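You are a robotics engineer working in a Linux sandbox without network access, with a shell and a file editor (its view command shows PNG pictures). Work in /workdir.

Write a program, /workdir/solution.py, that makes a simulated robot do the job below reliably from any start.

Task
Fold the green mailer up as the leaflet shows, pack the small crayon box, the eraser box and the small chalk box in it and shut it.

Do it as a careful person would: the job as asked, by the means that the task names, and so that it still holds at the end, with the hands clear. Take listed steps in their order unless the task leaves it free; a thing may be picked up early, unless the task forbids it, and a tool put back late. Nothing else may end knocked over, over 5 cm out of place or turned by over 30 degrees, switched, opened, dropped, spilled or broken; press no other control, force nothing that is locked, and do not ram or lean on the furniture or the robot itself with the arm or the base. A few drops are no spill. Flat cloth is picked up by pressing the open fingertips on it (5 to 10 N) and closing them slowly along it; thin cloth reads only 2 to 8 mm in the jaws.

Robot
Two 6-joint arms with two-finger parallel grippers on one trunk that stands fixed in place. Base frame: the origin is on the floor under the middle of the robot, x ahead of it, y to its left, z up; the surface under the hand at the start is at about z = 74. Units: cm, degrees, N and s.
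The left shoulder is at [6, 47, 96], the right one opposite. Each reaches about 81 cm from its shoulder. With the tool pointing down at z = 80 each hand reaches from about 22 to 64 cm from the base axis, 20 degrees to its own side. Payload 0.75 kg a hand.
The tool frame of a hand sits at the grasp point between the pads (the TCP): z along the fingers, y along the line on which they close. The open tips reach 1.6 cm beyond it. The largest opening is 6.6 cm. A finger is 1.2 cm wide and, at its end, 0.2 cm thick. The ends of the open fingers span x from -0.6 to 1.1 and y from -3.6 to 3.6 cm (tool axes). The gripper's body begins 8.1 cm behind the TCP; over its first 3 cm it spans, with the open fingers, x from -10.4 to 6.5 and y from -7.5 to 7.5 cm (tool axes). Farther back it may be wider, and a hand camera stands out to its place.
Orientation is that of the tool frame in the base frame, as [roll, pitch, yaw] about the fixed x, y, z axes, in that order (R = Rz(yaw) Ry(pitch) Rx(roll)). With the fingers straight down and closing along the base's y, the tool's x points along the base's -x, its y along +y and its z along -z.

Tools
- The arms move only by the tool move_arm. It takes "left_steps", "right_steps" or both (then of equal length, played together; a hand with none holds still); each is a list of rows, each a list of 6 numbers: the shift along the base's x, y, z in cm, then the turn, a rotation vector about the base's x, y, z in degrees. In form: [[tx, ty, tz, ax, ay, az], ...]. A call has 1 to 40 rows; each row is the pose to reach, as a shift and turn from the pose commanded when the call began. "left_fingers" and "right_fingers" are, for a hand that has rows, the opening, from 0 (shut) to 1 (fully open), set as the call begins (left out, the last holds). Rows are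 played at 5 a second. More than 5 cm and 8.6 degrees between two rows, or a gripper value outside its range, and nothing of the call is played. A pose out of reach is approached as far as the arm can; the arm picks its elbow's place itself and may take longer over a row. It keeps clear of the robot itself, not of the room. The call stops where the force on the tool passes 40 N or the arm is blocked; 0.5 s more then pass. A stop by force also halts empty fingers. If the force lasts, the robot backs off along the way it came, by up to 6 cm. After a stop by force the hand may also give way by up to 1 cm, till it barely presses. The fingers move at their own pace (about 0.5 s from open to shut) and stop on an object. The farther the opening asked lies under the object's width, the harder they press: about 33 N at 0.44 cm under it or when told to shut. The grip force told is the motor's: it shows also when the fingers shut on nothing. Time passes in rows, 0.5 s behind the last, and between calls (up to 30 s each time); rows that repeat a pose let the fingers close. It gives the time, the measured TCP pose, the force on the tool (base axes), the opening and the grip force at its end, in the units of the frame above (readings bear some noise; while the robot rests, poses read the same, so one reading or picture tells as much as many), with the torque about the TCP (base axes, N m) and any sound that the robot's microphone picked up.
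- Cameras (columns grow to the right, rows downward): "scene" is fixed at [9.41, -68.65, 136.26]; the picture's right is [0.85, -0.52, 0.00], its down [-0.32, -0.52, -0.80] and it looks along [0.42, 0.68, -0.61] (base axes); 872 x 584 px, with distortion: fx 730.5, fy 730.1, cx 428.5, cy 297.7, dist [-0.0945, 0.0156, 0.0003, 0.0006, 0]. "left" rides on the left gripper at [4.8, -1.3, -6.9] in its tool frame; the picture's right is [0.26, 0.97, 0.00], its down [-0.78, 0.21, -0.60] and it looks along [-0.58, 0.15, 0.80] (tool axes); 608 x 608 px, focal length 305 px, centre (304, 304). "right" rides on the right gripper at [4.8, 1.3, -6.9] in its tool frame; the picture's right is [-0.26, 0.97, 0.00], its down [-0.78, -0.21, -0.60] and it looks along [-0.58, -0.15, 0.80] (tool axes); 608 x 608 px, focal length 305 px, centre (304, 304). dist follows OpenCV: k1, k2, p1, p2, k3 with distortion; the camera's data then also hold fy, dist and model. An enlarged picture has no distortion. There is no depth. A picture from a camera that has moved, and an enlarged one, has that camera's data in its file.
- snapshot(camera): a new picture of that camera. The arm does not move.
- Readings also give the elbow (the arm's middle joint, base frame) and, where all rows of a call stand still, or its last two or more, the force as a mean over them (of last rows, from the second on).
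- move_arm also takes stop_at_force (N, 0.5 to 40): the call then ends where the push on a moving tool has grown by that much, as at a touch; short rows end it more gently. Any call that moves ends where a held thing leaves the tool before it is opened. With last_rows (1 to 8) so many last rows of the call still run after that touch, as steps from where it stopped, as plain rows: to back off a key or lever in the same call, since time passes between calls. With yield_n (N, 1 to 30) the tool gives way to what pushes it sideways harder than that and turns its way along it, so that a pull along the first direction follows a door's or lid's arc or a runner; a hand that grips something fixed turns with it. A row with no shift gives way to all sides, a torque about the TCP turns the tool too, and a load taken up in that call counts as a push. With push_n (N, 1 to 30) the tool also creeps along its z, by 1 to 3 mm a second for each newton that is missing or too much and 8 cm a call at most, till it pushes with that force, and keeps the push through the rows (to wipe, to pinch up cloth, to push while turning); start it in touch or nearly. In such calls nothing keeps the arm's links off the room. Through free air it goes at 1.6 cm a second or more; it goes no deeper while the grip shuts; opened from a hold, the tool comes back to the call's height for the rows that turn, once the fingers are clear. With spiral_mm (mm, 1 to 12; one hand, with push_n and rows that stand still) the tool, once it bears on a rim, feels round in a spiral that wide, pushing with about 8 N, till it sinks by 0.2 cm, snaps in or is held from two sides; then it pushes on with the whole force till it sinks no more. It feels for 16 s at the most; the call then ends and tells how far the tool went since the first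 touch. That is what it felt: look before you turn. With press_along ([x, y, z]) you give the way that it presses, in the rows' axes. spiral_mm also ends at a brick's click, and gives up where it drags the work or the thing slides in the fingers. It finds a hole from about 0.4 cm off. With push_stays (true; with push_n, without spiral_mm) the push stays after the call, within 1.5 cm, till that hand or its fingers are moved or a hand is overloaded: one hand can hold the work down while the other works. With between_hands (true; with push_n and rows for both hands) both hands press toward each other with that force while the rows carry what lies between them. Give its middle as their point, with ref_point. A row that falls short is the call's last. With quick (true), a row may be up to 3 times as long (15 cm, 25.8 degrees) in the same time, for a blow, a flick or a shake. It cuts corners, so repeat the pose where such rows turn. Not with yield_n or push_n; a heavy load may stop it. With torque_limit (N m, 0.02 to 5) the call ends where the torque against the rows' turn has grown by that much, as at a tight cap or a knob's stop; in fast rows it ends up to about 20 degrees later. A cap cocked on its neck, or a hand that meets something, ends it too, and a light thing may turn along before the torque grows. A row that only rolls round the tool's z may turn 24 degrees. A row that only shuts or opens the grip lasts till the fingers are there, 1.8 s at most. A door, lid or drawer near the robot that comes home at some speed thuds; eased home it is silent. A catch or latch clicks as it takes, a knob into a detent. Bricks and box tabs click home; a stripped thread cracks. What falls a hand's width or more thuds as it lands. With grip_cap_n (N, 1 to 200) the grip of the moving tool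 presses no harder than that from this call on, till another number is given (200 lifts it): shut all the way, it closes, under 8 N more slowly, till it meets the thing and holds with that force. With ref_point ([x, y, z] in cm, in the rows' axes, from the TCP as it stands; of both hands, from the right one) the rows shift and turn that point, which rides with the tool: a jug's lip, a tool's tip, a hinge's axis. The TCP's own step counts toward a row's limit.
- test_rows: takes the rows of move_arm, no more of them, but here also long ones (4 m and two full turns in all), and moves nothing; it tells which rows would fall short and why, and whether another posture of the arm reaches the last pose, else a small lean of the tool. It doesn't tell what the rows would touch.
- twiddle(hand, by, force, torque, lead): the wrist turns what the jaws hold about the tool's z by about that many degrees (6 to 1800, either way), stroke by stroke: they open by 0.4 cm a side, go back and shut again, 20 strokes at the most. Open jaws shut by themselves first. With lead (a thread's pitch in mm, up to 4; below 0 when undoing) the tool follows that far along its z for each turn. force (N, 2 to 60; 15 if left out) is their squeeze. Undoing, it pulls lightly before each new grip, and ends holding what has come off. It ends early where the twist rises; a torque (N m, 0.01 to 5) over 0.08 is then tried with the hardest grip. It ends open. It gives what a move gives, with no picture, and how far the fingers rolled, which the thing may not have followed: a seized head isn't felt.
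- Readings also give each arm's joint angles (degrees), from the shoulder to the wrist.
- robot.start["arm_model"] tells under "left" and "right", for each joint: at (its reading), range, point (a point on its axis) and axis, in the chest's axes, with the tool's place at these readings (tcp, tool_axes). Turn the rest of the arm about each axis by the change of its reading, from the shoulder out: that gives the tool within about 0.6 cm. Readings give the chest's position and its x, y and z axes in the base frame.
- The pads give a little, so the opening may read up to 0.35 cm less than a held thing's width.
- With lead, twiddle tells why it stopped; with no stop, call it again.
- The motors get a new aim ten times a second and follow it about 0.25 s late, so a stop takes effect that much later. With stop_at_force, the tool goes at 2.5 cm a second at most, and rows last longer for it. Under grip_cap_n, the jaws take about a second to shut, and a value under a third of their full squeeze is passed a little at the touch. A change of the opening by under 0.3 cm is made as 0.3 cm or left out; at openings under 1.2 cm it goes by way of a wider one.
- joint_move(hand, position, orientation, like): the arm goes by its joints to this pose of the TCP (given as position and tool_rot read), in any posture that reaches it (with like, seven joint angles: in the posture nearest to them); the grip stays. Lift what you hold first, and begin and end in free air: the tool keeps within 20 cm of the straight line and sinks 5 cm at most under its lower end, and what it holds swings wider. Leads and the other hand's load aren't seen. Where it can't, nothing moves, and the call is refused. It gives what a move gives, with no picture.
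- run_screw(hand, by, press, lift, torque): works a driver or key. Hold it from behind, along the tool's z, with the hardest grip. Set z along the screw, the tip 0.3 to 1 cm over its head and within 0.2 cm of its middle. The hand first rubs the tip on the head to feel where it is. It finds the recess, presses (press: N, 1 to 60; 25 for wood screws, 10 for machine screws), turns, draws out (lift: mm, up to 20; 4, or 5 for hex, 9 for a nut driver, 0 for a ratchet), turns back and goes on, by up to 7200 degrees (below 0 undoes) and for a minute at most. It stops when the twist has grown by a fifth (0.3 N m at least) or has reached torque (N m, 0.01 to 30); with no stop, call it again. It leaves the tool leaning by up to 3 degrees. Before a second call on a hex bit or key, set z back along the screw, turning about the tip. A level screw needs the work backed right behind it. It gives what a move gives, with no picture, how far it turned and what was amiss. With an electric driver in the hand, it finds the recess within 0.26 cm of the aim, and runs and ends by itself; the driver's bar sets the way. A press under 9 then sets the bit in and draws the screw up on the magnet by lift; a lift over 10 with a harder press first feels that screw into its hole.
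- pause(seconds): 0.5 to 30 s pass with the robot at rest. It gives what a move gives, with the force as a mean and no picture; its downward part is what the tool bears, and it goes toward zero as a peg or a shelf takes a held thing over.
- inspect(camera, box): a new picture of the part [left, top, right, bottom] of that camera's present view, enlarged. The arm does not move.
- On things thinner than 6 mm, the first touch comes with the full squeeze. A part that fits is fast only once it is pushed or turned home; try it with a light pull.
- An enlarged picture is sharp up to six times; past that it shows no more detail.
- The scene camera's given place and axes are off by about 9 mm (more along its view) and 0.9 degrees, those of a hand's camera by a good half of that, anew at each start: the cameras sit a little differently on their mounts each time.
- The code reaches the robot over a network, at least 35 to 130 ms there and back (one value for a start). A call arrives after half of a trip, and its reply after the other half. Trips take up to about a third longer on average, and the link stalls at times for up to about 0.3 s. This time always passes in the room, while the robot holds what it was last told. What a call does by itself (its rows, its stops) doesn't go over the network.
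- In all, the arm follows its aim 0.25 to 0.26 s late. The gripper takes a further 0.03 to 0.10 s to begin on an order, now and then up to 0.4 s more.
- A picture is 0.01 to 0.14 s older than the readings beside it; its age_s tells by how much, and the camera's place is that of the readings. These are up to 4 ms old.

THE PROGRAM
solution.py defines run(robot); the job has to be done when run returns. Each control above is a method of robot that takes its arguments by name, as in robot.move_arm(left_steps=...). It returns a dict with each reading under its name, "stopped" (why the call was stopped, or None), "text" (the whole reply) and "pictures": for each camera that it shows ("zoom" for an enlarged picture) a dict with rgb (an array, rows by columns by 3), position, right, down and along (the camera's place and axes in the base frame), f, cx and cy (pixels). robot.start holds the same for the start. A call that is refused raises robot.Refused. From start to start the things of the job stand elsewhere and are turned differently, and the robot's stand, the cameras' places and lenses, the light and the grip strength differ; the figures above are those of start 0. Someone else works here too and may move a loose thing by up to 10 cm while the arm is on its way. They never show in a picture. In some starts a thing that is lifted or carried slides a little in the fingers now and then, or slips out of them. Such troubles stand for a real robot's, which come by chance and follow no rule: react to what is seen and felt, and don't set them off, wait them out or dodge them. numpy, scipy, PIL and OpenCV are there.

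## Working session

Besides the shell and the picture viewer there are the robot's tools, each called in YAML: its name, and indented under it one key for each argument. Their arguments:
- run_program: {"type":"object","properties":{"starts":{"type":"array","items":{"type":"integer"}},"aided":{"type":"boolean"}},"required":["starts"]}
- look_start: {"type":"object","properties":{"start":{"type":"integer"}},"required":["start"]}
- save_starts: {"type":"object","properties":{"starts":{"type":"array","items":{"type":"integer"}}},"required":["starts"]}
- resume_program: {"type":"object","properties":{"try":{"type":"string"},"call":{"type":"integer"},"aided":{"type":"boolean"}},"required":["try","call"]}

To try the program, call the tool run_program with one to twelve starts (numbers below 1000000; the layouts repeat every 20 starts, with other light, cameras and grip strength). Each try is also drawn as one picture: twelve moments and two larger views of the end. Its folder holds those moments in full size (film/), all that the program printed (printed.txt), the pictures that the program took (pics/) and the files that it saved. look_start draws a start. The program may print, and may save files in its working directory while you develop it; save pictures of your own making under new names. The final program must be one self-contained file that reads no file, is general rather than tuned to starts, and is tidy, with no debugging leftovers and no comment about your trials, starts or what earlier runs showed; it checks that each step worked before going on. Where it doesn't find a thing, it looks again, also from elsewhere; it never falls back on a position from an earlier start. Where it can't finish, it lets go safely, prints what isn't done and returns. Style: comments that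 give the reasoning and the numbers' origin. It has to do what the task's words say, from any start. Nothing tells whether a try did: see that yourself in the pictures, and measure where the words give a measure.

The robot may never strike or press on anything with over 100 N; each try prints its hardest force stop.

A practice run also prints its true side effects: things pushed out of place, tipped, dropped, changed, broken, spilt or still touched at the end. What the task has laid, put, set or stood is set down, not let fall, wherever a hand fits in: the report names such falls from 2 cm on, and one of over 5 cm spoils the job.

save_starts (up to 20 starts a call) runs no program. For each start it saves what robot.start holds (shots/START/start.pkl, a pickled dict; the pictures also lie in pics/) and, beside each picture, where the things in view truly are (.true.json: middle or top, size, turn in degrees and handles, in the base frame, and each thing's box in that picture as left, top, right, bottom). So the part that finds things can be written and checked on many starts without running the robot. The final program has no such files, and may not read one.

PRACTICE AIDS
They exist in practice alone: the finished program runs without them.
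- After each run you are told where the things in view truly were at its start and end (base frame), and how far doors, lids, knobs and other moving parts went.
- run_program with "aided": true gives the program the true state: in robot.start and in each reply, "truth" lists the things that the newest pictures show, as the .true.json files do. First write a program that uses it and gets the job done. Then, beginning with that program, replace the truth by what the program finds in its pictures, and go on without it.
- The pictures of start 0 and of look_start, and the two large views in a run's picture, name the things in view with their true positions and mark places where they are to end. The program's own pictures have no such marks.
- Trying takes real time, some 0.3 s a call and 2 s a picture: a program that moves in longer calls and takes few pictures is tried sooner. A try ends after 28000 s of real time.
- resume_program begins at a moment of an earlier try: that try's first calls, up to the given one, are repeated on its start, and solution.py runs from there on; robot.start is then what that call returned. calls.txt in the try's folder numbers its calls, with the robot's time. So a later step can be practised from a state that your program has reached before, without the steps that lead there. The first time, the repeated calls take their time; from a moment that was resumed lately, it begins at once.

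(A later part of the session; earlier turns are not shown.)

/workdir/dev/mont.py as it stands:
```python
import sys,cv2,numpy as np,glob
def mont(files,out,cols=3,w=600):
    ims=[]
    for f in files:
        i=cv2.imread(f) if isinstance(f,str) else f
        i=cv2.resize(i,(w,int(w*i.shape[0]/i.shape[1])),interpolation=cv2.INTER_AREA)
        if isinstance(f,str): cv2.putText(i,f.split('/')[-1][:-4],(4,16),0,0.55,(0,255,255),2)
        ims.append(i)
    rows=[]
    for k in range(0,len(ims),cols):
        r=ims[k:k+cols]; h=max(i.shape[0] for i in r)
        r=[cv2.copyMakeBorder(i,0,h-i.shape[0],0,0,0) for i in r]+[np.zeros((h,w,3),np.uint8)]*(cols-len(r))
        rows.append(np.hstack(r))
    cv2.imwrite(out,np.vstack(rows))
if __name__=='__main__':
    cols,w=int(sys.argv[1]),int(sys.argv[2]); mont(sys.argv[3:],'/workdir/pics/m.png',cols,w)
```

resume_program:
  try: "081_start58"
  call: 286
  aided: true

```text
start 58: the program ran to its end; ended at 568 s after 3 calls; force stops 0; side effects: kit mailer lid is still touched; kit mailer left inner is still touched; picture: runs/083_start58/film.png
truly, at the start (base frame, cm): green mailer middle [36.1, -26.6, 74.1], turned -58.0 degrees; small crayon box middle [44.1, 9.0, 75.2], turned -94.0 degrees; green mailer inside top [36.5, -26.3, 74.3], turned -58.0 degrees; eraser box middle [35.6, 10.0, 75.2], turned -94.0 degrees; small chalk box middle [27.6, 10.9, 75.2], turned -94.0 degrees; supply tray middle [35.6, 10.0, 74.5], turned -97.0 degrees; green mailer left lid wing middle [44.1, -9.3, 74.1], turned to 0.0 degrees (shut 90.0, open 0.0); green mailer left inner wall middle [26.2, -10.8, 74.1], turned to -0.0 degrees (shut 90.0, open 0.0); green mailer left back ear middle [36.8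, -12.8, 74.1], turned to 0.0 degrees (shut 90.0, open 0.0); green mailer left outer wall middle [29.6, -16.2, 74.1], turned to -0.0 degrees (shut 90.0, open 0.0); green mailer left wall top middle [27.9, -13.5, 74.1], turned to -0.0 degrees (shut 90.0, open 0.0); green mailer left front ear middle [23.5, -21.3, 74.1], turned to -0.0 degrees (shut 90.0, open 0.0); green mailer front wall middle [29.4, -30.8, 74.1], turned to 0.0 degrees (shut 90.0, open 0.0); green mailer back wall middle [43.0, -22.2, 74.1], turned to -0.0 degrees (shut 90.0, open 0.0); green mailer lid middle [49.6, -18.0, 74.1], turned to -0.0 degrees (shut 90.0, open 0.0); green mailer right outer wall middle [42.7, -36.9, 74.1], turned to -0.0 degrees (shut 90.0, open 0.0)
truly, at the end (base frame, cm): green mailer middle [33.7, -20.7, 74.2], turned -93.0 degrees; small crayon box middle [44.1, 9.0, 75.2], turned -94.0 degrees; green mailer inside top [34.1, -20.7, 74.3], turned -93.0 degrees; eraser box middle [35.6, 10.0, 75.2], turned -94.0 degrees; small chalk box middle [27.6, 10.9, 75.2], turned -94.0 degrees; green mailer right lid wing middle [38.0, -31.3, 85.0], turned to 0.3 degrees (shut 90.0, open 0.0); green mailer left inner wall middle [34.8, -2.8, 77.6], turned to 8.6 degrees (shut 90.0, open 0.0); green mailer left wall top middle [34.6, -5.4, 75.9], turned to 9.8 degrees (shut 90.0, open 0.0); green mailer right wall top middle [33.1, -29.7, 79.9], turned to 94.1 degrees (shut 90.0, open 0.0); green mailer right back ear middle [36.1, -29.8, 76.9], turned to 89.4 degrees (shut 90.0, open 0.0); green mailer right inner wall middle [33.2, -29.3, 77.1], turned to 85.2 degrees (shut 90.0, open 0.0); green mailer right outer wall middle [33.1, -30.0, 77.1], turned to 89.5 degrees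 (shut 90.0, open 0.0); green mailer left outer wall middle [34.4, -8.5, 75.0], turned to 14.7 degrees (shut 90.0, open 0.0); green mailer lid middle [38.7, -21.0, 85.0], turned to 2.8 degrees (shut 90.0, open 0.0); green mailer left front ear middle [31.3, -11.3, 77.1], turned to 85.4 degrees (shut 90.0, open 0.0); green mailer left back ear middle [37.3, -11.3, 77.0], turned to 75.4 degrees (shut 90.0, open 0.0)
truly, parts that move: green mailer left lid wing turns from 90 (shut) to 0 (open) degrees: 0 at the start, 0 to 0.1 on the way, 0.1 at the end; green mailer left inner wall turns from 90 (shut) to 0 (open) degrees: -0 at the start, -0 to 8.6 on the way, 8.6 at the end; green mailer left back ear turns from 90 (shut) to 0 (open) degrees: 0 at the start, 0 to 75.4 on the way, 75.4 at the end; green mailer left outer wall turns from 90 (shut) to 0 (open) degrees: -0 at the start, -0 to 14.7 on the way, 14.7 at the end; green mailer left wall top turns from 90 (shut) to 0 (open) degrees: -0 at the start, -0 to 9.8 on the way, 9.8 at the end; green mailer left front ear turns from 90 (shut) to 0 (open) degrees: -0 at the start, -0 to 85.4 on the way, 85.4 at the end; green mailer front wall turns from 90 (shut) to 0 (open) degrees: 0 at the start, 0 to 0 on the way, 0 at the end; green mailer back wall turns from 90 (shut) to 0 (open) degrees: -0 at the start, -0 to 89.8 on the way, 89.8 at the end
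 about the tool's z of: [170.0, -180.0]\nright joints allow a turn about the tool's z of: [140.0, -200.0]\nchest position: [-0.01, 0.01, 95.99]\nchest axes: [[1.0, 0.0, 0.0], [0.0, 1.0, 0.0], [0.0, 0.0, 1.0]]", 'clock': 567.5, 'left_position': [34.85, -2.19, 81.88], 'left_tool_rot': [-134.3, -2.9, -177.9], 'left_force': [-0.7, 0.4, -3.0], 'left_wrist_torque': [-0.04, -0.03, 0.01], 'left_grip_width': 6.6, 'left_gripper_force': 0.5, 'left_joint angles': [50.2, 38.0, 0.0, 94.3, 72.3, 29.3, -6.7], 'left_elbow': [20.8, 29.21, 115.99], 'right_position': [37.74, -29.68, 83.44], 'right_tool_rot': [177.3, -54.2, 87.9], 'right_force': [1.1, -1.9, 2.4], 'right_wrist_torque': [0.15, -0.07, 0.1], 'right_grip_width': 0.19, 'right_gripper_force': 32.8, 'right_joint angles': [2.2, 21.4, 0.0, 131.3, 78.0, 55.3, 31.5], 'right_elbow': [22.5, -46.4, 121.79], "left joints allow a turn about the tool's z of": [170.0, -180.0], "right joints allow a turn about the tool's z of": [140.0, -200.0], 'chest position': [-0.01, 0.01, 95.99], 'chest axes': [[1.0, 0.0, 0.0], [0.0, 1.0, 0.0], [0.0, 0.0, 1.0]]}
scene green mailer [33.7, -20.7, 74.2] None -93.0 0
scene green mailer left inner wall [34.8, -2.8, 77.6] 8.5 None None
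scene green mailer left wall top [34.6, -5.4, 75.9] 9.6 None None
scene green mailer left outer wall [34.4, -8.5, 75.0] 14.7 None None
scene green mailer lid [38.7, -21.0, 85.0] 2.8 None None
scene green mailer left front ear [31.3, -11.3, 77.1] 85.4 None None
scene green mailer left back ear [37.3, -11.3, 77.0] 75.3 None None
scene green mailer left lid wing [39.3, -10.7, 85.1] 0.1 None None
left green mailer [33.7, -20.7, 74.2] None -93.0 0
left green mailer left inner wall [34.8, -2.8, 77.6] 8.6 None None
left green mailer left wall top [34.6, -5.4, 75.9] 9.7 None None
left green mailer left outer wall [34.4, -8.5, 75.0] 14.7 None None
left green mailer lid [38.7, -21.0, 85.0] 2.8 None None
left green mailer left front ear [31.3, -11.3, 77.1] 85.4 None None
left green mailer left back ear [37.3, -11.3, 77.0] 75.4 None None
right green mailer [33.7, -20.7, 74.2] None -93.0 0
right green mailer left inner wall [34.8, -2.8, 77.6] 8.6 None None
right green mailer left wall top [34.6, -5.4, 75.9] 9.8 None None
right green mailer left outer wall [34.4, -8.5, 75.0] 14.7 None None
right green mailer lid [38.7, -21.0, 85.0] 2.8 None None
right green mailer left front ear [31.3, -11.3, 77.1] 85.4 None None
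right green mailer left back ear [37.3, -11.3, 77.0] 75.4 None None
```

```bash
cd /workdir; P=runs/082_start58/pics; Q=runs/083_start58/pics; ls $P $Q | grep png | tail -14; python3 dev/mont.py 3 480 $(ls $P/*.png | tail -3) $(ls $Q/*.png | tail -3)
```

```text
330_scene.png
331_left.png
332_right.png
332_scene.png
333_left.png
334_right.png
```

View /workdir/pics/m.png

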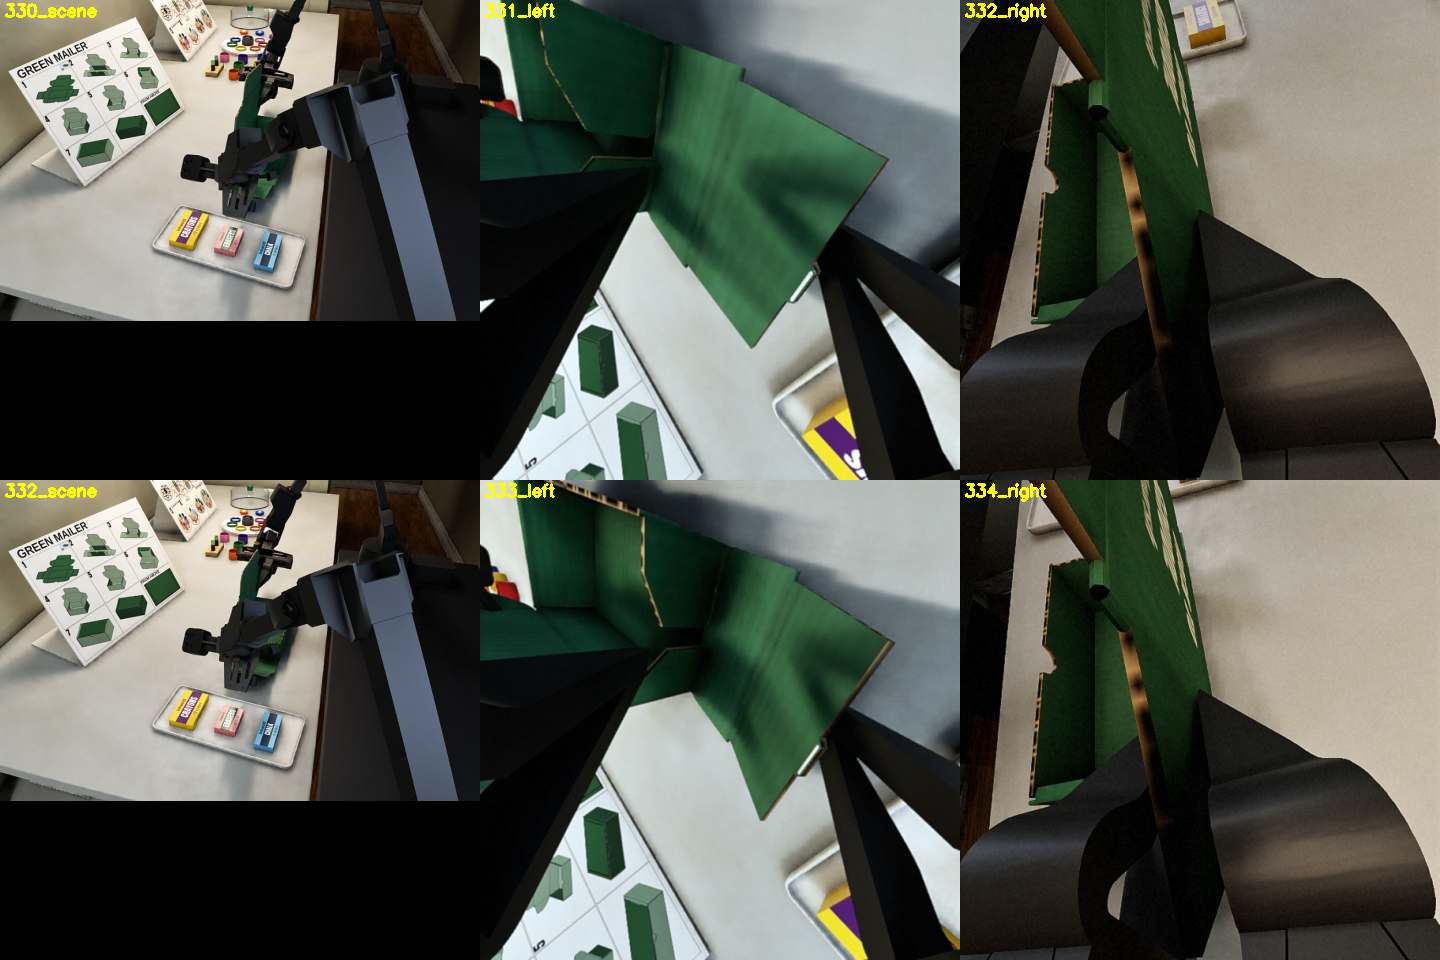

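```bash
cd /workdir; cat src/l_close.py; tail -32 runs/081_start56/calls.txt | tr '\n' ';'; echo; tail -32 runs/081_start60/calls.txt | tr '\n' ';'; ls runs/081_start56/pics/*.png | tail -22 | tr '\n' ' '
```

```text
from k_pack import *

# ----------------------------------------------------------------------------------------------
# Wings, tuck and lid
# ----------------------------------------------------------------------------------------------

# Here the left arm reaches round its wing, and at CLOSING the right one.
LEFT_WING, CLOSING = on_table(34, -10, -102), on_table(33, -11, -76)

# (wing's angle, hand's turn) on the way of a wing, and of the last push, which goes further if need be.
WING_PATH = ((-25, 20), (0, 18), (35, 8), (65, -2), (95, -12), (125, -24))


def lid_part(name, lid, **angles):
    return folded({"back": 90, "lid": lid, **angles})[name]


def wing_push(side, angle, yaw):
    point = lid_part("wingR", 0, wingR=angle)((8.26 + 3.9, 16.66, -0.35))
    return sided(side, Pose(point, rz(yaw) @ ry(42) @ CAM_RIGHT))


def fold_wing(work, side):
    """The other hand keeps the lid upright by its tuck, and shut fingers push the wing round. Under 87 degrees
    it would land on the side wall and over 100 on the boxes. It keeps 0.6 of its fold, and the stretched left
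    arm falls 17 degrees short; the pictures give the angle to about 3 degrees, mostly too small."""
    wing, push = "wing" + END[side], 165 if side == "left" else 148
    for _ in range(4):
        work.hold(OTHER[side], "tuck", LEFT_WING if side == "left" else CLOSING)
        work.approach(side, sided(side, WATCH), FULL_OPENING, wing)
        angle = work.angles[wing]
        if angle > 87 or push >= 175 and angle > 84:
            return
        if angle > 70:
            push = min(175, push + 93 - angle)
        path = [wing_push(side, *k) for k in WING_PATH if k[0] > angle - 50] + [wing_push(side, push, 26 - 0.39 * push)]
        work.go({side: work.route(side, backed(path[0], 5)) + path[:1]}, {side: 0}, free=True)
        for pose in path[1:]:
            work.go({side: pose.shifted(work.lag(side, 1.2))}, step=1.5)
        work.go({side: path[-1].shifted(work.lag(side, 1.2))}, rest=SETTING_ROWS)
        clear = wing_push(side, 70, -5)
        work.go({side: [path[-2], path[-3], clear, backed(clear, 8)]}, step=1.5, free=True)
        work.angles[wing] = 93
    raise Trouble(f"the {side} wing does not stay in")


def backstop(y):
    return sided("left", Pose((2.5, y, 3.2), rz(42) @ ry(57) @ CAM_FRONT))


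def set_backstop(work):
    """The left fingers stand behind the back wall, or bending the tuck and the lid would push the mailer away."""
    if not near(work.at("left"), backstop(5.75), 0.7, 5):
        work.go({"left": work.route("left", backstop(8).shifted(-8, 0, 0)) + [backstop(7)]}, {"left": 0}, free=True)
        work.go({"left": backstop(5.75)}, step=1)


def clear_backstop(work):
    work.go({"left": [backstop(7.5), backstop(8.5).shifted(-8, 0, 1), Pose((-21, 4, 12), backstop(0).R)]}, step=2, free=True)


def fold_tuck(work):
    """The hand rolls the tuck to 108 degrees, as far as the wings let it; it springs back to 57."""
    for _ in range(3):
        if work.angles["tuck"] > 40:
            return
        work.hold("right", "tuck", CLOSING)
        work.approach("left", sided("left", WATCH), FULL_OPENING)
        set_backstop(work)
        rolled = [grip("right", "tuck", dict(back=90, tuck=a)) for a in (20, 45, 70, 90, 108)]
        work.go({"right": [pose.shifted(0, 0, -0.3) for pose in rolled]}, step=2, rest=SETTING_ROWS)
        work.go({"right": rolled[3:1:-1]}, step=2)
        work.open_and_leave("right", 2.0, 9)
        work.angles["tuck"] = 57
        work.look("tuck", hands=("right",))
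    check(work.angles["tuck"] > 40, "the tuck does not stay bent")


CAGE = 4.3

# (lid's angle, tuck's angle, hand's pitch): the tuck is bent far enough to pass inside of the front wall.
CAGE_PATH = ((5, 105, -12), (18, 110, -6), (33, 111, 4), (41, 111, 10), (48, 111, 16), (55, 111, 22), (62, 110, 28))


def cage(lid, tuck, pitch):
    """One fingertip lies on the tuck and the other, CAGE from it, on the lid: so the hand sets both angles."""
    top, flap = lid_part("lid", lid), lid_part("tuck", lid, tuck=tuck)
    corner, across = top((-1, 20.93, 0)), rx(pitch) @ (0, CAGE, 0)
    on_top, on_flap = corner - top.R[:, 2] * CARD / 2, corner - flap.R[:, 2] * CARD / 2
    down_flap, _ = np.linalg.solve(np.c_[flap.R[1:, 1], top.R[1:, 1]], (on_top - on_flap - across)[1:])
    return Pose(on_flap + min(down_flap, 4.1) * flap.R[:, 1] + across / 2, rx(pitch) @ CAM_RIGHT)


def lid_press(lid, pitch, opening):
    """The same hand, placed by the fingertip that lies on the lid."""
    return finger_at(lid_part("lid", lid)((-1, 17.16, -CARD / 2)), rx(pitch) @ CAM_RIGHT, opening, (0, 1, 0))


def come_from_above(work, goal, opening):
    start = work.at("right")
    start = start.shifted(0, 0, max(0, 23 - start.p[2]))
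    work.go({"right": [start] + work.swing("right", start, goal.shifted(0, 0, 4)) + [goal]}, {"right": opening}, free=True)


def swing_lid_down(work):
    """Returns whether the finger felt the lid go all the way down."""
    lid, tuck = work.angles["lid"], work.angles["tuck"]
    set_backstop(work)
    if lid < 65:
        path = [cage(lid, t, max(-12, lid + t / 2 - 88)) for t in (tuck - 15, tuck + 10, max(tuck + 15, 90))]
        path += [cage(*k) for k in CAGE_PATH if k[0] > lid + 3]
        come_from_above(work, path[0], CAGE)
        work.go({"right": path[1:3]}, step=1)
        for k in range(3, len(path)):
            work.go({"right": path[k]}, step=1)
            # The creases hold the hand back by up to 1.2 cm; a wing that has landed on a side wall by more.
            if np.linalg.norm(work.lag("right", 3)) > 1.8:
                work.go({"right": path[k - 1::-1] + [path[0].shifted(0, 0, 6)]}, step=2, free=True)
                clear_backstop(work)
                return False
        work.go({"right": lid_press(72, 24, CAGE)}, step=1)
    else:
        come_from_above(work, lid_press(55, 9, 4.8), 4.8)
    # From 72 degrees on the front wall keeps the tuck in, and the finger that did so can leave.
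    path = [lid_press(*k, 4.8) for k in ((80, 9), (88, -5), (91, -15))]
    work.go({"right": path}, {"right": 4.8}, step=1)
    # The tuck's edge meets the bottom 3 degrees beyond level, so the lid can't be pressed in too far.
    # A tuck or wing that stands on a box keeps the finger 0.8 cm higher.
    work.go({"right": path[-1].shifted(0, 0, -0.2 - work.hands["right"].depth(10))}, step=0.5, rest=10)
    home = work.tip("right").p[2] < path[-1].p[2] + 0.3
    log("press", work.tip("right").p[2] - path[-1].p[2])
    work.go({"right": [work.at("right").shifted(0, 0, z) for z in (1.5, 9)]}, step=1.5, free=True)
    work.angles.update(lid=90, tuck=91)
    clear_backstop(work)
    return home


def shut_lid(work):
    """The lid has to be felt to go home, and be seen to stay there: from 85 degrees on the walls hide its outline."""
    for _ in range(3):
        home = swing_lid_down(work)
        work.watch(*SIDE)
        work.call("pause", seconds=5)
        work.look("lid", or_else=[dict(lid=40, tuck=70), dict(lid=5, tuck=57)])
        if home and work.angles["lid"] > 83.5:
            return
        if work.angles["lid"] < 25:
            work.angles["tuck"] = 60
            for side in SIDE:
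                fold_wing(work, side)
            fold_tuck(work)
    raise Trouble("the lid does not stay shut")
460 923.0 s snapshot;461 923.2 s snapshot;462 928.5 s move_arm;463 929.8 s move_arm;464 938.4 s move_arm;465 943.0 s move_arm;466 946.4 s move_arm;467 947.6 s move_arm;468 949.7 s move_arm;469 949.8 s snapshot;470 950.0 s snapshot;471 954.3 s move_arm;472 955.4 s move_arm;473 961.7 s move_arm;474 963.1 s move_arm;475 964.3 s move_arm;476 965.9 s move_arm;477 968.0 s move_arm;478 969.6 s move_arm;479 971.2 s move_arm;480 972.8 s move_arm;481 974.4 s move_arm;482 976.2 s move_arm;483 982.7 s move_arm;484 985.7 s move_arm;485 988.1 s move_arm;486 992.0 s move_arm;487 995.8 s move_arm;488 1001.4 s pause;489 1001.5 s snapshot;490 1001.7 s snapshot;491 1001.9 s snapshot;
466 904.1 s snapshot;467 904.3 s snapshot;468 909.5 s move_arm;469 910.5 s move_arm;470 919.1 s move_arm;471 923.7 s move_arm;472 927.0 s move_arm;473 928.2 s move_arm;474 930.1 s move_arm;475 930.2 s snapshot;476 930.4 s snapshot;477 934.7 s move_arm;478 935.6 s move_arm;479 941.8 s move_arm;480 943.2 s move_arm;481 944.3 s move_arm;482 945.9 s move_arm;483 947.9 s move_arm;484 950.0 s move_arm;485 951.6 s move_arm;486 953.1 s move_arm;487 955.2 s move_arm;488 956.5 s move_arm;489 962.0 s move_arm;490 965.0 s move_arm;491 967.3 s move_arm;492 971.1 s move_arm;493 974.9 s move_arm;494 980.5 s pause;495 980.5 s snapshot;496 980.7 s snapshot;497 980.8 s snapshot;runs/081_start56/pics/438_right.png runs/081_start56/pics/444_scene.png runs/081_start56/pics/445_left.png runs/081_start56/pics/456_scene.png runs/081_start56/pics/457_left.png runs/081_start56/pics/462_scene.png runs/081_start56/pics/463_left.png runs/081_start56/pics/464_right.png runs/081_start56/pics/470_scene.png runs/081_start56/pics/471_right.png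 runs/081_start56/pics/483_scene.png runs/081_start56/pics/484_right.png runs/081_start56/pics/489_scene.png runs/081_start56/pics/490_left.png runs/081_start56/pics/491_right.png runs/081_start56/pics/496_scene.png runs/081_start56/pics/497_left.png runs/081_start56/pics/505_scene.png runs/081_start56/pics/506_right.png runs/081_start56/pics/526_scene.png runs/081_start56/pics/527_left.png runs/081_start56/pics/528_right.png 
```

```bash
cd /workdir; P=runs/081_start56/pics; ls $P/*.png | tail -34 | head -14 | tr '\n' ' '; python3 dev/mont.py 3 480 $P/491_right.png $P/497_left.png $P/506_right.png $P/526_scene.png $P/527_left.png $P/528_right.png
```

```text
runs/081_start56/pics/399_left.png runs/081_start56/pics/402_scene.png runs/081_start56/pics/403_left.png runs/081_start56/pics/405_left.png runs/081_start56/pics/407_left.png runs/081_start56/pics/409_left.png runs/081_start56/pics/411_left.png runs/081_start56/pics/416_left.png runs/081_start56/pics/425_left.png runs/081_start56/pics/430_left.png runs/081_start56/pics/436_scene.png runs/081_start56/pics/437_left.png runs/081_start56/pics/438_right.png runs/081_start56/pics/444_scene.png 
```

View /workdir/pics/m.png

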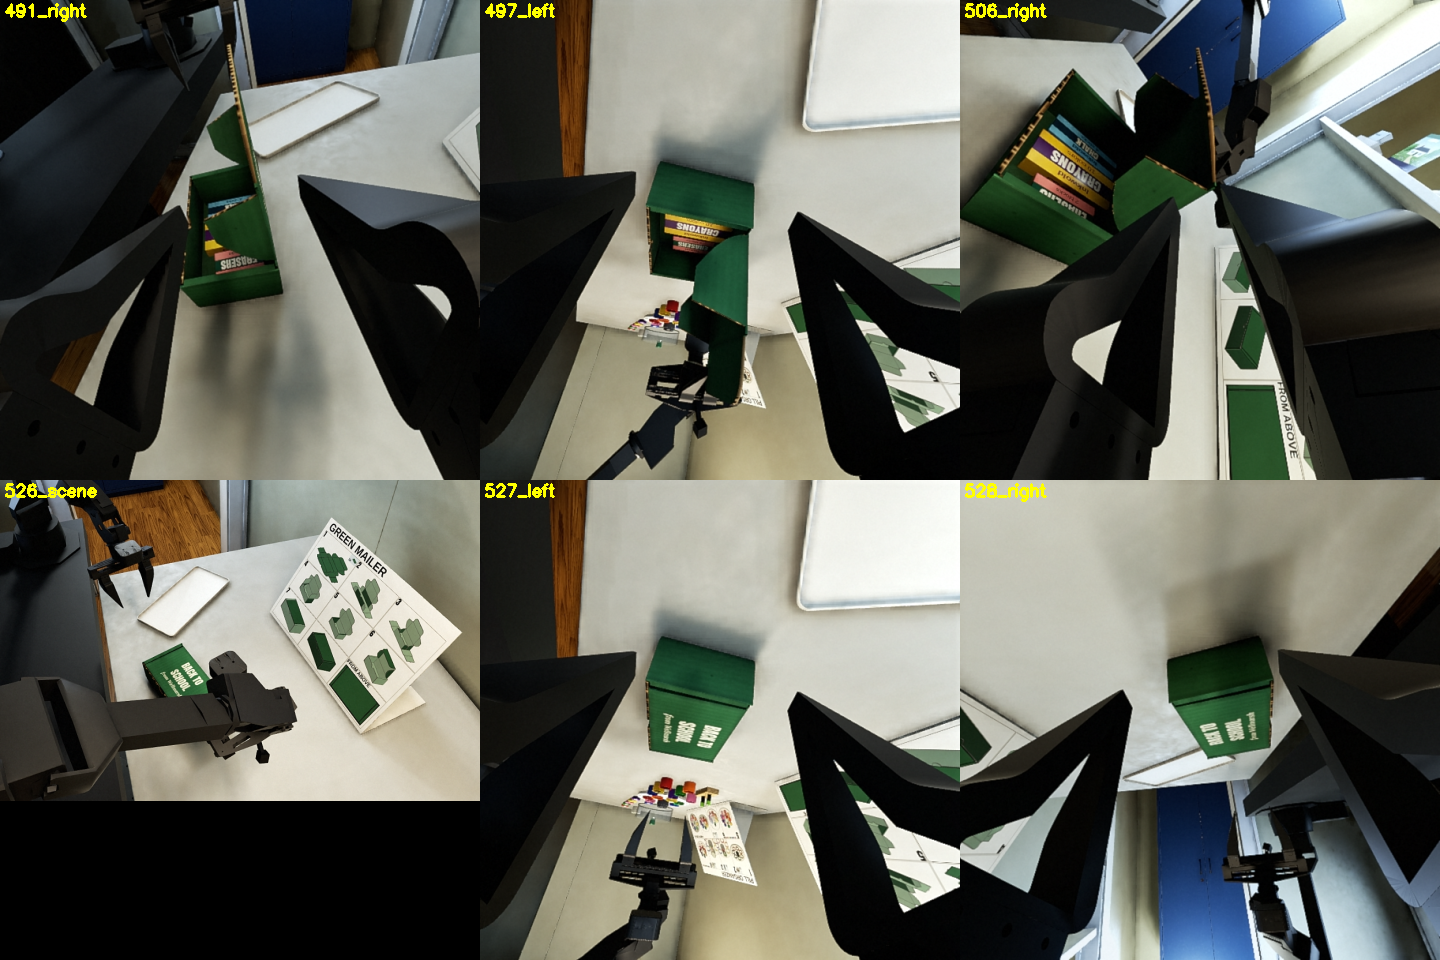

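```bash
cd /workdir; cat > solution.py <<'E'
def show(robot,tag):
    out={}
    for c in ('scene','left','right'):
        for t in robot.snapshot(camera=c).get('truth',[]):
            if any(k in t['name'] for k in ('lid','tuck','box','front wall','back wall')): out[t['name'].replace('green mailer ','')]=(t.get('now'),t.get('centre'))
    print(tag,out)
def run(robot):
    print(robot.start['right_position'],robot.start['right_force'])
    show(robot,'pressed')
    r=robot.move_arm(right_steps=[[0,0,z] + [0,0,0] for z in (0.5,1,1.5,2.5,4,6,8)])
    show(robot,'lifted')
    robot.pause(seconds=30)
    show(robot,'30s')
    robot.pause(seconds=30)
    show(robot,'60s')
E
```

```text
(no output)
```

resume_program:
  try: "081_start56"
  call: 483
  aided: true

```text
start 56: the program ran to its end; ended at 1047 s after 15 calls; force stops 0; side effects: kit mailer back is still touched; picture: runs/084_start56/film.png
truly, at the start (base frame, cm): green mailer middle [34.5, -13.4, 74.1], turned -51.0 degrees; small crayon box middle [35.4, 15.9, 75.2], turned 131.0 degrees; green mailer inside top [34.9, -13.1, 74.3], turned -51.0 degrees; eraser box middle [42.1, 21.3, 75.2], turned 131.0 degrees; small chalk box middle [48.4, 26.3, 75.2], turned 131.0 degrees; supply tray middle [42.1, 21.3, 74.5], turned 128.0 degrees; green mailer left lid wing middle [40.6, 4.6, 74.1], turned to 0.0 degrees (shut 90.0, open 0.0); green mailer left back ear middle [33.7, 0.3, 74.1], turned to 0.0 degrees (shut 90.0, open 0.0); green mailer left outer wall middle [26.9, -3.8, 74.1], turned to -0.0 degrees (shut 90.0, open 0.0); green mailer left wall top middle [24.9, -1.3, 74.1], turned to -0.0 degrees (shut 90.0, open 0.0); green mailer left front ear middle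 [21.4, -9.5, 74.1], turned to -0.0 degrees (shut 90.0, open 0.0); green mailer left inner wall middle [22.9, 1.2, 74.1], turned to -0.0 degrees (shut 90.0, open 0.0); green mailer front wall middle [28.3, -18.4, 74.1], turned to 0.0 degrees (shut 90.0, open 0.0); green mailer back wall middle [40.9, -8.4, 74.1], turned to -0.0 degrees (shut 90.0, open 0.0); green mailer tuck flap middle [52.9, 1.2, 74.1], turned to -0.0 degrees (shut 90.0, open 0.0); green mailer lid middle [47.0, -3.5, 74.1], turned to -0.0 degrees (shut 90.0, open 0.0)
truly, at the end (base frame, cm): green mailer middle [34.1, -10.3, 74.1], turned -74.0 degrees; green mailer back wall middle [39.0, -8.9, 77.1], turned to 91.0 degrees (shut 90.0, open 0.0); green mailer left back ear middle [34.3, -0.9, 76.9], turned to 89.4 degrees (shut 90.0, open 0.0); green mailer lid middle [34.3, -10.3, 80.8], turned to 79.5 degrees (shut 90.0, open 0.0); green mailer left lid wing middle [31.6, -2.6, 78.7], turned to 93.2 degrees (shut 90.0, open 0.0); green mailer left inner wall middle [31.7, -2.0, 77.1], turned to 85.5 degrees (shut 90.0, open 0.0); green mailer left wall top middle [31.6, -1.7, 79.9], turned to 93.8 degrees (shut 90.0, open 0.0); green mailer left outer wall middle [31.5, -1.3, 77.1], turned to 89.5 degrees (shut 90.0, open 0.0); green mailer tuck flap middle [29.5, -11.7, 79.0], turned to 98.3 degrees (shut 90.0, open 0.0); green mailer front wall middle [29.2, -11.8, 77.0], turned to 89.2 degrees (shut 90.0, open 0.0); green mailer right lid wing middle [36.2, -18.1, 78.7], turned to 94.4 degrees (shut 90.0, open 0.0); green mailer right inner wall middle [36.6, -18.6, 77.1], turned to 85.7 degrees (shut 90.0, open 0.0); green mailer right wall top middle [36.7, -19.0, 79.9], turned to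 93.5 degrees (shut 90.0, open 0.0); green mailer right outer wall middle [36.8, -19.3, 77.1], turned to 89.5 degrees (shut 90.0, open 0.0); supply tray middle [42.1, 21.3, 74.5], turned 128.0 degrees; mailer leaflet middle [75.1, -11.0, 87.3], turned -84.0 degrees
truly, parts that move: green mailer left lid wing turns from 90 (shut) to 0 (open) degrees: 0 at the start, -0.6 to 159.3 on the way, 93.2 at the end; green mailer left back ear turns from 90 (shut) to 0 (open) degrees: 0 at the start, -1.2 to 132 on the way, 89.4 at the end; green mailer left outer wall turns from 90 (shut) to 0 (open) degrees: -0 at the start, -0 to 90.5 on the way, 89.5 at the end; green mailer left wall top turns from 90 (shut) to 0 (open) degrees: -0 at the start, -0 to 99.5 on the way, 93.8 at the end; green mailer left front ear turns from 90 (shut) to 0 (open) degrees: -0 at the start, -12.2 to 147.1 on the way, 89.4 at the end; green mailer left inner wall turns from 90 (shut) to 0 (open) degrees: -0 at the start, -0 to 110.6 on the way, 85.5 at the end; green mailer front wall turns from 90 (shut) to 0 (open) degrees: 0 at the start, 0 to 142.3 on the way, 89.2 at the end; green mailer back wall turns from 90 (shut) to 0 (open) degrees: -0 at the start, -0.1 to 139.4 on the way, 91 at the end
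[30.98, -9.39, 83.41] [-4.7, -4.0, 2.9]
pressed {'small crayon box': (None, [34.4, -9.8, 75.1]), 'eraser box': (None, [36.0, -15.0, 75.1]), 'small chalk box': (None, [33.1, -5.1, 75.1]), 'back wall': (91.2, [39.0, -8.9, 77.1]), 'lid': (80.1, [34.2, -10.3, 80.7]), 'tuck flap': (98.0, [29.5, -11.7, 78.9]), 'front wall': (89.2, [29.2, -11.8, 77.0]), 'left lid wing': (93.2, [31.6, -2.6, 78.6]), 'right lid wing': (94.4, [36.1, -18.1, 78.6])}
lifted {'back wall': (91.2, [39.0, -8.9, 77.1]), 'lid': (80.1, [34.2, -10.3, 80.7]), 'left lid wing': (93.2, [31.6, -2.6, 78.6]), 'tuck flap': (98.0, [29.5, -11.7, 78.9]), 'front wall': (89.2, [29.2, -11.8, 77.0]), 'right lid wing': (94.4, [36.1, -18.1, 78.6])}
30s {'back wall': (91.2, [39.0, -8.9, 77.1]), 'lid': (80.1, [34.2, -10.3, 80.7]), 'left lid wing': (93.2, [31.6, -2.6, 78.6]), 'tuck flap': (98.0, [29.5, -11.7, 78.9]), 'front wall': (89.2, [29.2, -11.8, 77.0]), 'right lid wing': (94.4, [36.1, -18.1, 78.6])}
60s {'back wall': (91.0, [39.0, -8.9, 77.1]), 'lid': (79.5, [34.3, -10.3, 80.8]), 'left lid wing': (93.2, [31.6, -2.6, 78.7]), 'tuck flap': (98.3, [29.5, -11.7, 79.0]), 'front wall': (89.2, [29.2, -11.8, 77.0]), 'right lid wing': (94.4, [36.2, -18.1, 78.7])}
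```

```bash
cd /workdir; cat > solution.py <<'E'
def run(robot):
    print(robot.start['text'][:1500])
    robot.snapshot(camera='scene'); robot.snapshot(camera='left'); robot.snapshot(camera='right')
E
```

```text
(no output)
```

resume_program:
  try: "081_start56"
  call: 483
  aided: true

```text
start 56: the program ran to its end; ended at 983 s after 3 calls; force stops 0; side effects: kit mailer back is still touched; kit mailer lid is still touched; picture: runs/085_start56/film.png
truly, at the start (base frame, cm): green mailer middle [34.5, -13.4, 74.1], turned -51.0 degrees; small crayon box middle [35.4, 15.9, 75.2], turned 131.0 degrees; green mailer inside top [34.9, -13.1, 74.3], turned -51.0 degrees; eraser box middle [42.1, 21.3, 75.2], turned 131.0 degrees; small chalk box middle [48.4, 26.3, 75.2], turned 131.0 degrees; supply tray middle [42.1, 21.3, 74.5], turned 128.0 degrees; green mailer left lid wing middle [40.6, 4.6, 74.1], turned to 0.0 degrees (shut 90.0, open 0.0); green mailer left back ear middle [33.7, 0.3, 74.1], turned to 0.0 degrees (shut 90.0, open 0.0); green mailer left outer wall middle [26.9, -3.8, 74.1], turned to -0.0 degrees (shut 90.0, open 0.0); green mailer left wall top middle [24.9, -1.3, 74.1], turned to -0.0 degrees (shut 90.0, open 0.0); green mailer left front ear middle [21.4, -9.5, 74.1], turned to -0.0 degrees (shut 90.0, open 0.0); green mailer left inner wall middle [22.9, 1.2, 74.1], turned to -0.0 degrees (shut 90.0, open 0.0); green mailer front wall middle [28.3, -18.4, 74.1], turned to 0.0 degrees (shut 90.0, open 0.0); green mailer back wall middle [40.9, -8.4, 74.1], turned to -0.0 degrees (shut 90.0, open 0.0); green mailer tuck flap middle [52.9, 1.2, 74.1], turned to -0.0 degrees (shut 90.0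, open 0.0); green mailer lid middle [47.0, -3.5, 74.1], turned to -0.0 degrees (shut 90.0, open 0.0)
truly, at the end (base frame, cm): green mailer middle [34.1, -10.3, 74.1], turned -74.0 degrees; green mailer back wall middle [39.0, -8.9, 77.1], turned to 91.2 degrees (shut 90.0, open 0.0); green mailer lid middle [34.2, -10.3, 80.7], turned to 80.1 degrees (shut 90.0, open 0.0); green mailer tuck flap middle [29.5, -11.7, 78.9], turned to 98.0 degrees (shut 90.0, open 0.0); green mailer front wall middle [29.2, -11.8, 77.0], turned to 89.2 degrees (shut 90.0, open 0.0); green mailer left back ear middle [34.3, -0.9, 76.9], turned to 89.5 degrees (shut 90.0, open 0.0); green mailer left lid wing middle [31.6, -2.6, 78.6], turned to 93.2 degrees (shut 90.0, open 0.0); green mailer left wall top middle [31.6, -1.7, 79.9], turned to 93.8 degrees (shut 90.0, open 0.0); green mailer left inner wall middle [31.7, -2.0, 77.1], turned to 85.5 degrees (shut 90.0, open 0.0); green mailer left outer wall middle [31.5, -1.3, 77.1], turned to 89.5 degrees (shut 90.0, open 0.0); green mailer right lid wing middle [36.1, -18.1, 78.6], turned to 94.4 degrees (shut 90.0, open 0.0); green mailer right wall top middle [36.7, -19.0, 79.9], turned to 93.6 degrees (shut 90.0, open 0.0); green mailer right outer wall middle [36.8, -19.3, 77.1], turned to 89.5 degrees (shut 90.0, open 0.0); supply tray middle [42.1, 21.3, 74.5], turned 128.0 degrees; mailer leaflet middle [75.1, -11.0, 87.3], turned -84.0 degrees
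truly, parts that move: green mailer left lid wing turns from 90 (shut) to 0 (open) degrees: 0 at the start, 0 to 93.2 on the way, 93.2 at the end; green mailer left back ear turns from 90 (shut) to 0 (open) degrees: 0 at the start, 0 to 89.5 on the way, 89.5 at the end; green mailer left outer wall turns from 90 (shut) to 0 (open) degrees: -0 at the start, -0 to 89.5 on the way, 89.5 at the end; green mailer left wall top turns from 90 (shut) to 0 (open) degrees: -0 at the start, -0 to 93.8 on the way, 93.8 at the end; green mailer left front ear turns from 90 (shut) to 0 (open) degrees: -0 at the start, -0 to -0 on the way, -0 at the end; green mailer left inner wall turns from 90 (shut) to 0 (open) degrees: -0 at the start, -0 to 85.5 on the way, 85.5 at the end; green mailer front wall turns from 90 (shut) to 0 (open) degrees: 0 at the start, 0 to 89.2 on the way, 89.2 at the end; green mailer back wall turns from 90 (shut) to 0 (open) degrees: -0 at the start, -0 to 91.2 on the way, 91.2 at the end
clock: 982.7
left_position: [39.38, -5.42, 77.77]
left_tool_rot: [-124.4, -1.4, 152.8]
left_force: [2.3, -1.8, -1.0]
left_wrist_torque: [0.03, 0.04, -0.02]
left_grip_width: 0.0
left_gripper_force: 23.9
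left_joint angles: [42.6, 64.5, 0.0, 54.3, 63.7, 63.1, -16.3]
left_elbow: [27.79, 26.9, 103.49]
right_position: [30.98, -9.39, 83.41]
right_tool_rot: [164.3, 1.7, -74.2]
right_force: [-4.7, -4.0, 2.9]
right_wrist_torque: [0.03, -0.08, -0.01]
right_grip_width: 4.86
right_gripper_force: 0.0
right_joint angles: [51.8, 36.3, 0.0, 81.6, 10.8, 74.3, -58.3]
right_elbow: [19.92, -29.31, 116.71]
right joints allow a turn about the tool's z of: [230.0, -110.0]
chest position: [0.02, -0.01, 96.01]
chest axes: [[1.0, 0.0, 0.0001], [0.0, 1.0, 0.0], [-0.0001, 0.0, 1.0]]
```

```bash
cd /workdir; cat runs/085_start56/printed.txt; python3 dev/mont.py 3 600 $(ls runs/085_start56/pics/*.png | tail -3)
```

```text
clock: 982.7
left_position: [39.38, -5.42, 77.77]
left_tool_rot: [-124.4, -1.4, 152.8]
left_force: [2.3, -1.8, -1.0]
left_wrist_torque: [0.03, 0.04, -0.02]
left_grip_width: 0.0
left_gripper_force: 23.9
left_joint angles: [42.6, 64.5, 0.0, 54.3, 63.7, 63.1, -16.3]
left_elbow: [27.79, 26.9, 103.49]
right_position: [30.98, -9.39, 83.41]
right_tool_rot: [164.3, 1.7, -74.2]
right_force: [-4.7, -4.0, 2.9]
right_wrist_torque: [0.03, -0.08, -0.01]
right_grip_width: 4.86
right_gripper_force: 0.0
right_joint angles: [51.8, 36.3, 0.0, 81.6, 10.8, 74.3, -58.3]
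right_elbow: [19.92, -29.31, 116.71]
right joints allow a turn about the tool's z of: [230.0, -110.0]
chest position: [0.02, -0.01, 96.01]
chest axes: [[1.0, 0.0, 0.0001], [0.0, 1.0, 0.0], [-0.0001, 0.0, 1.0]]
```

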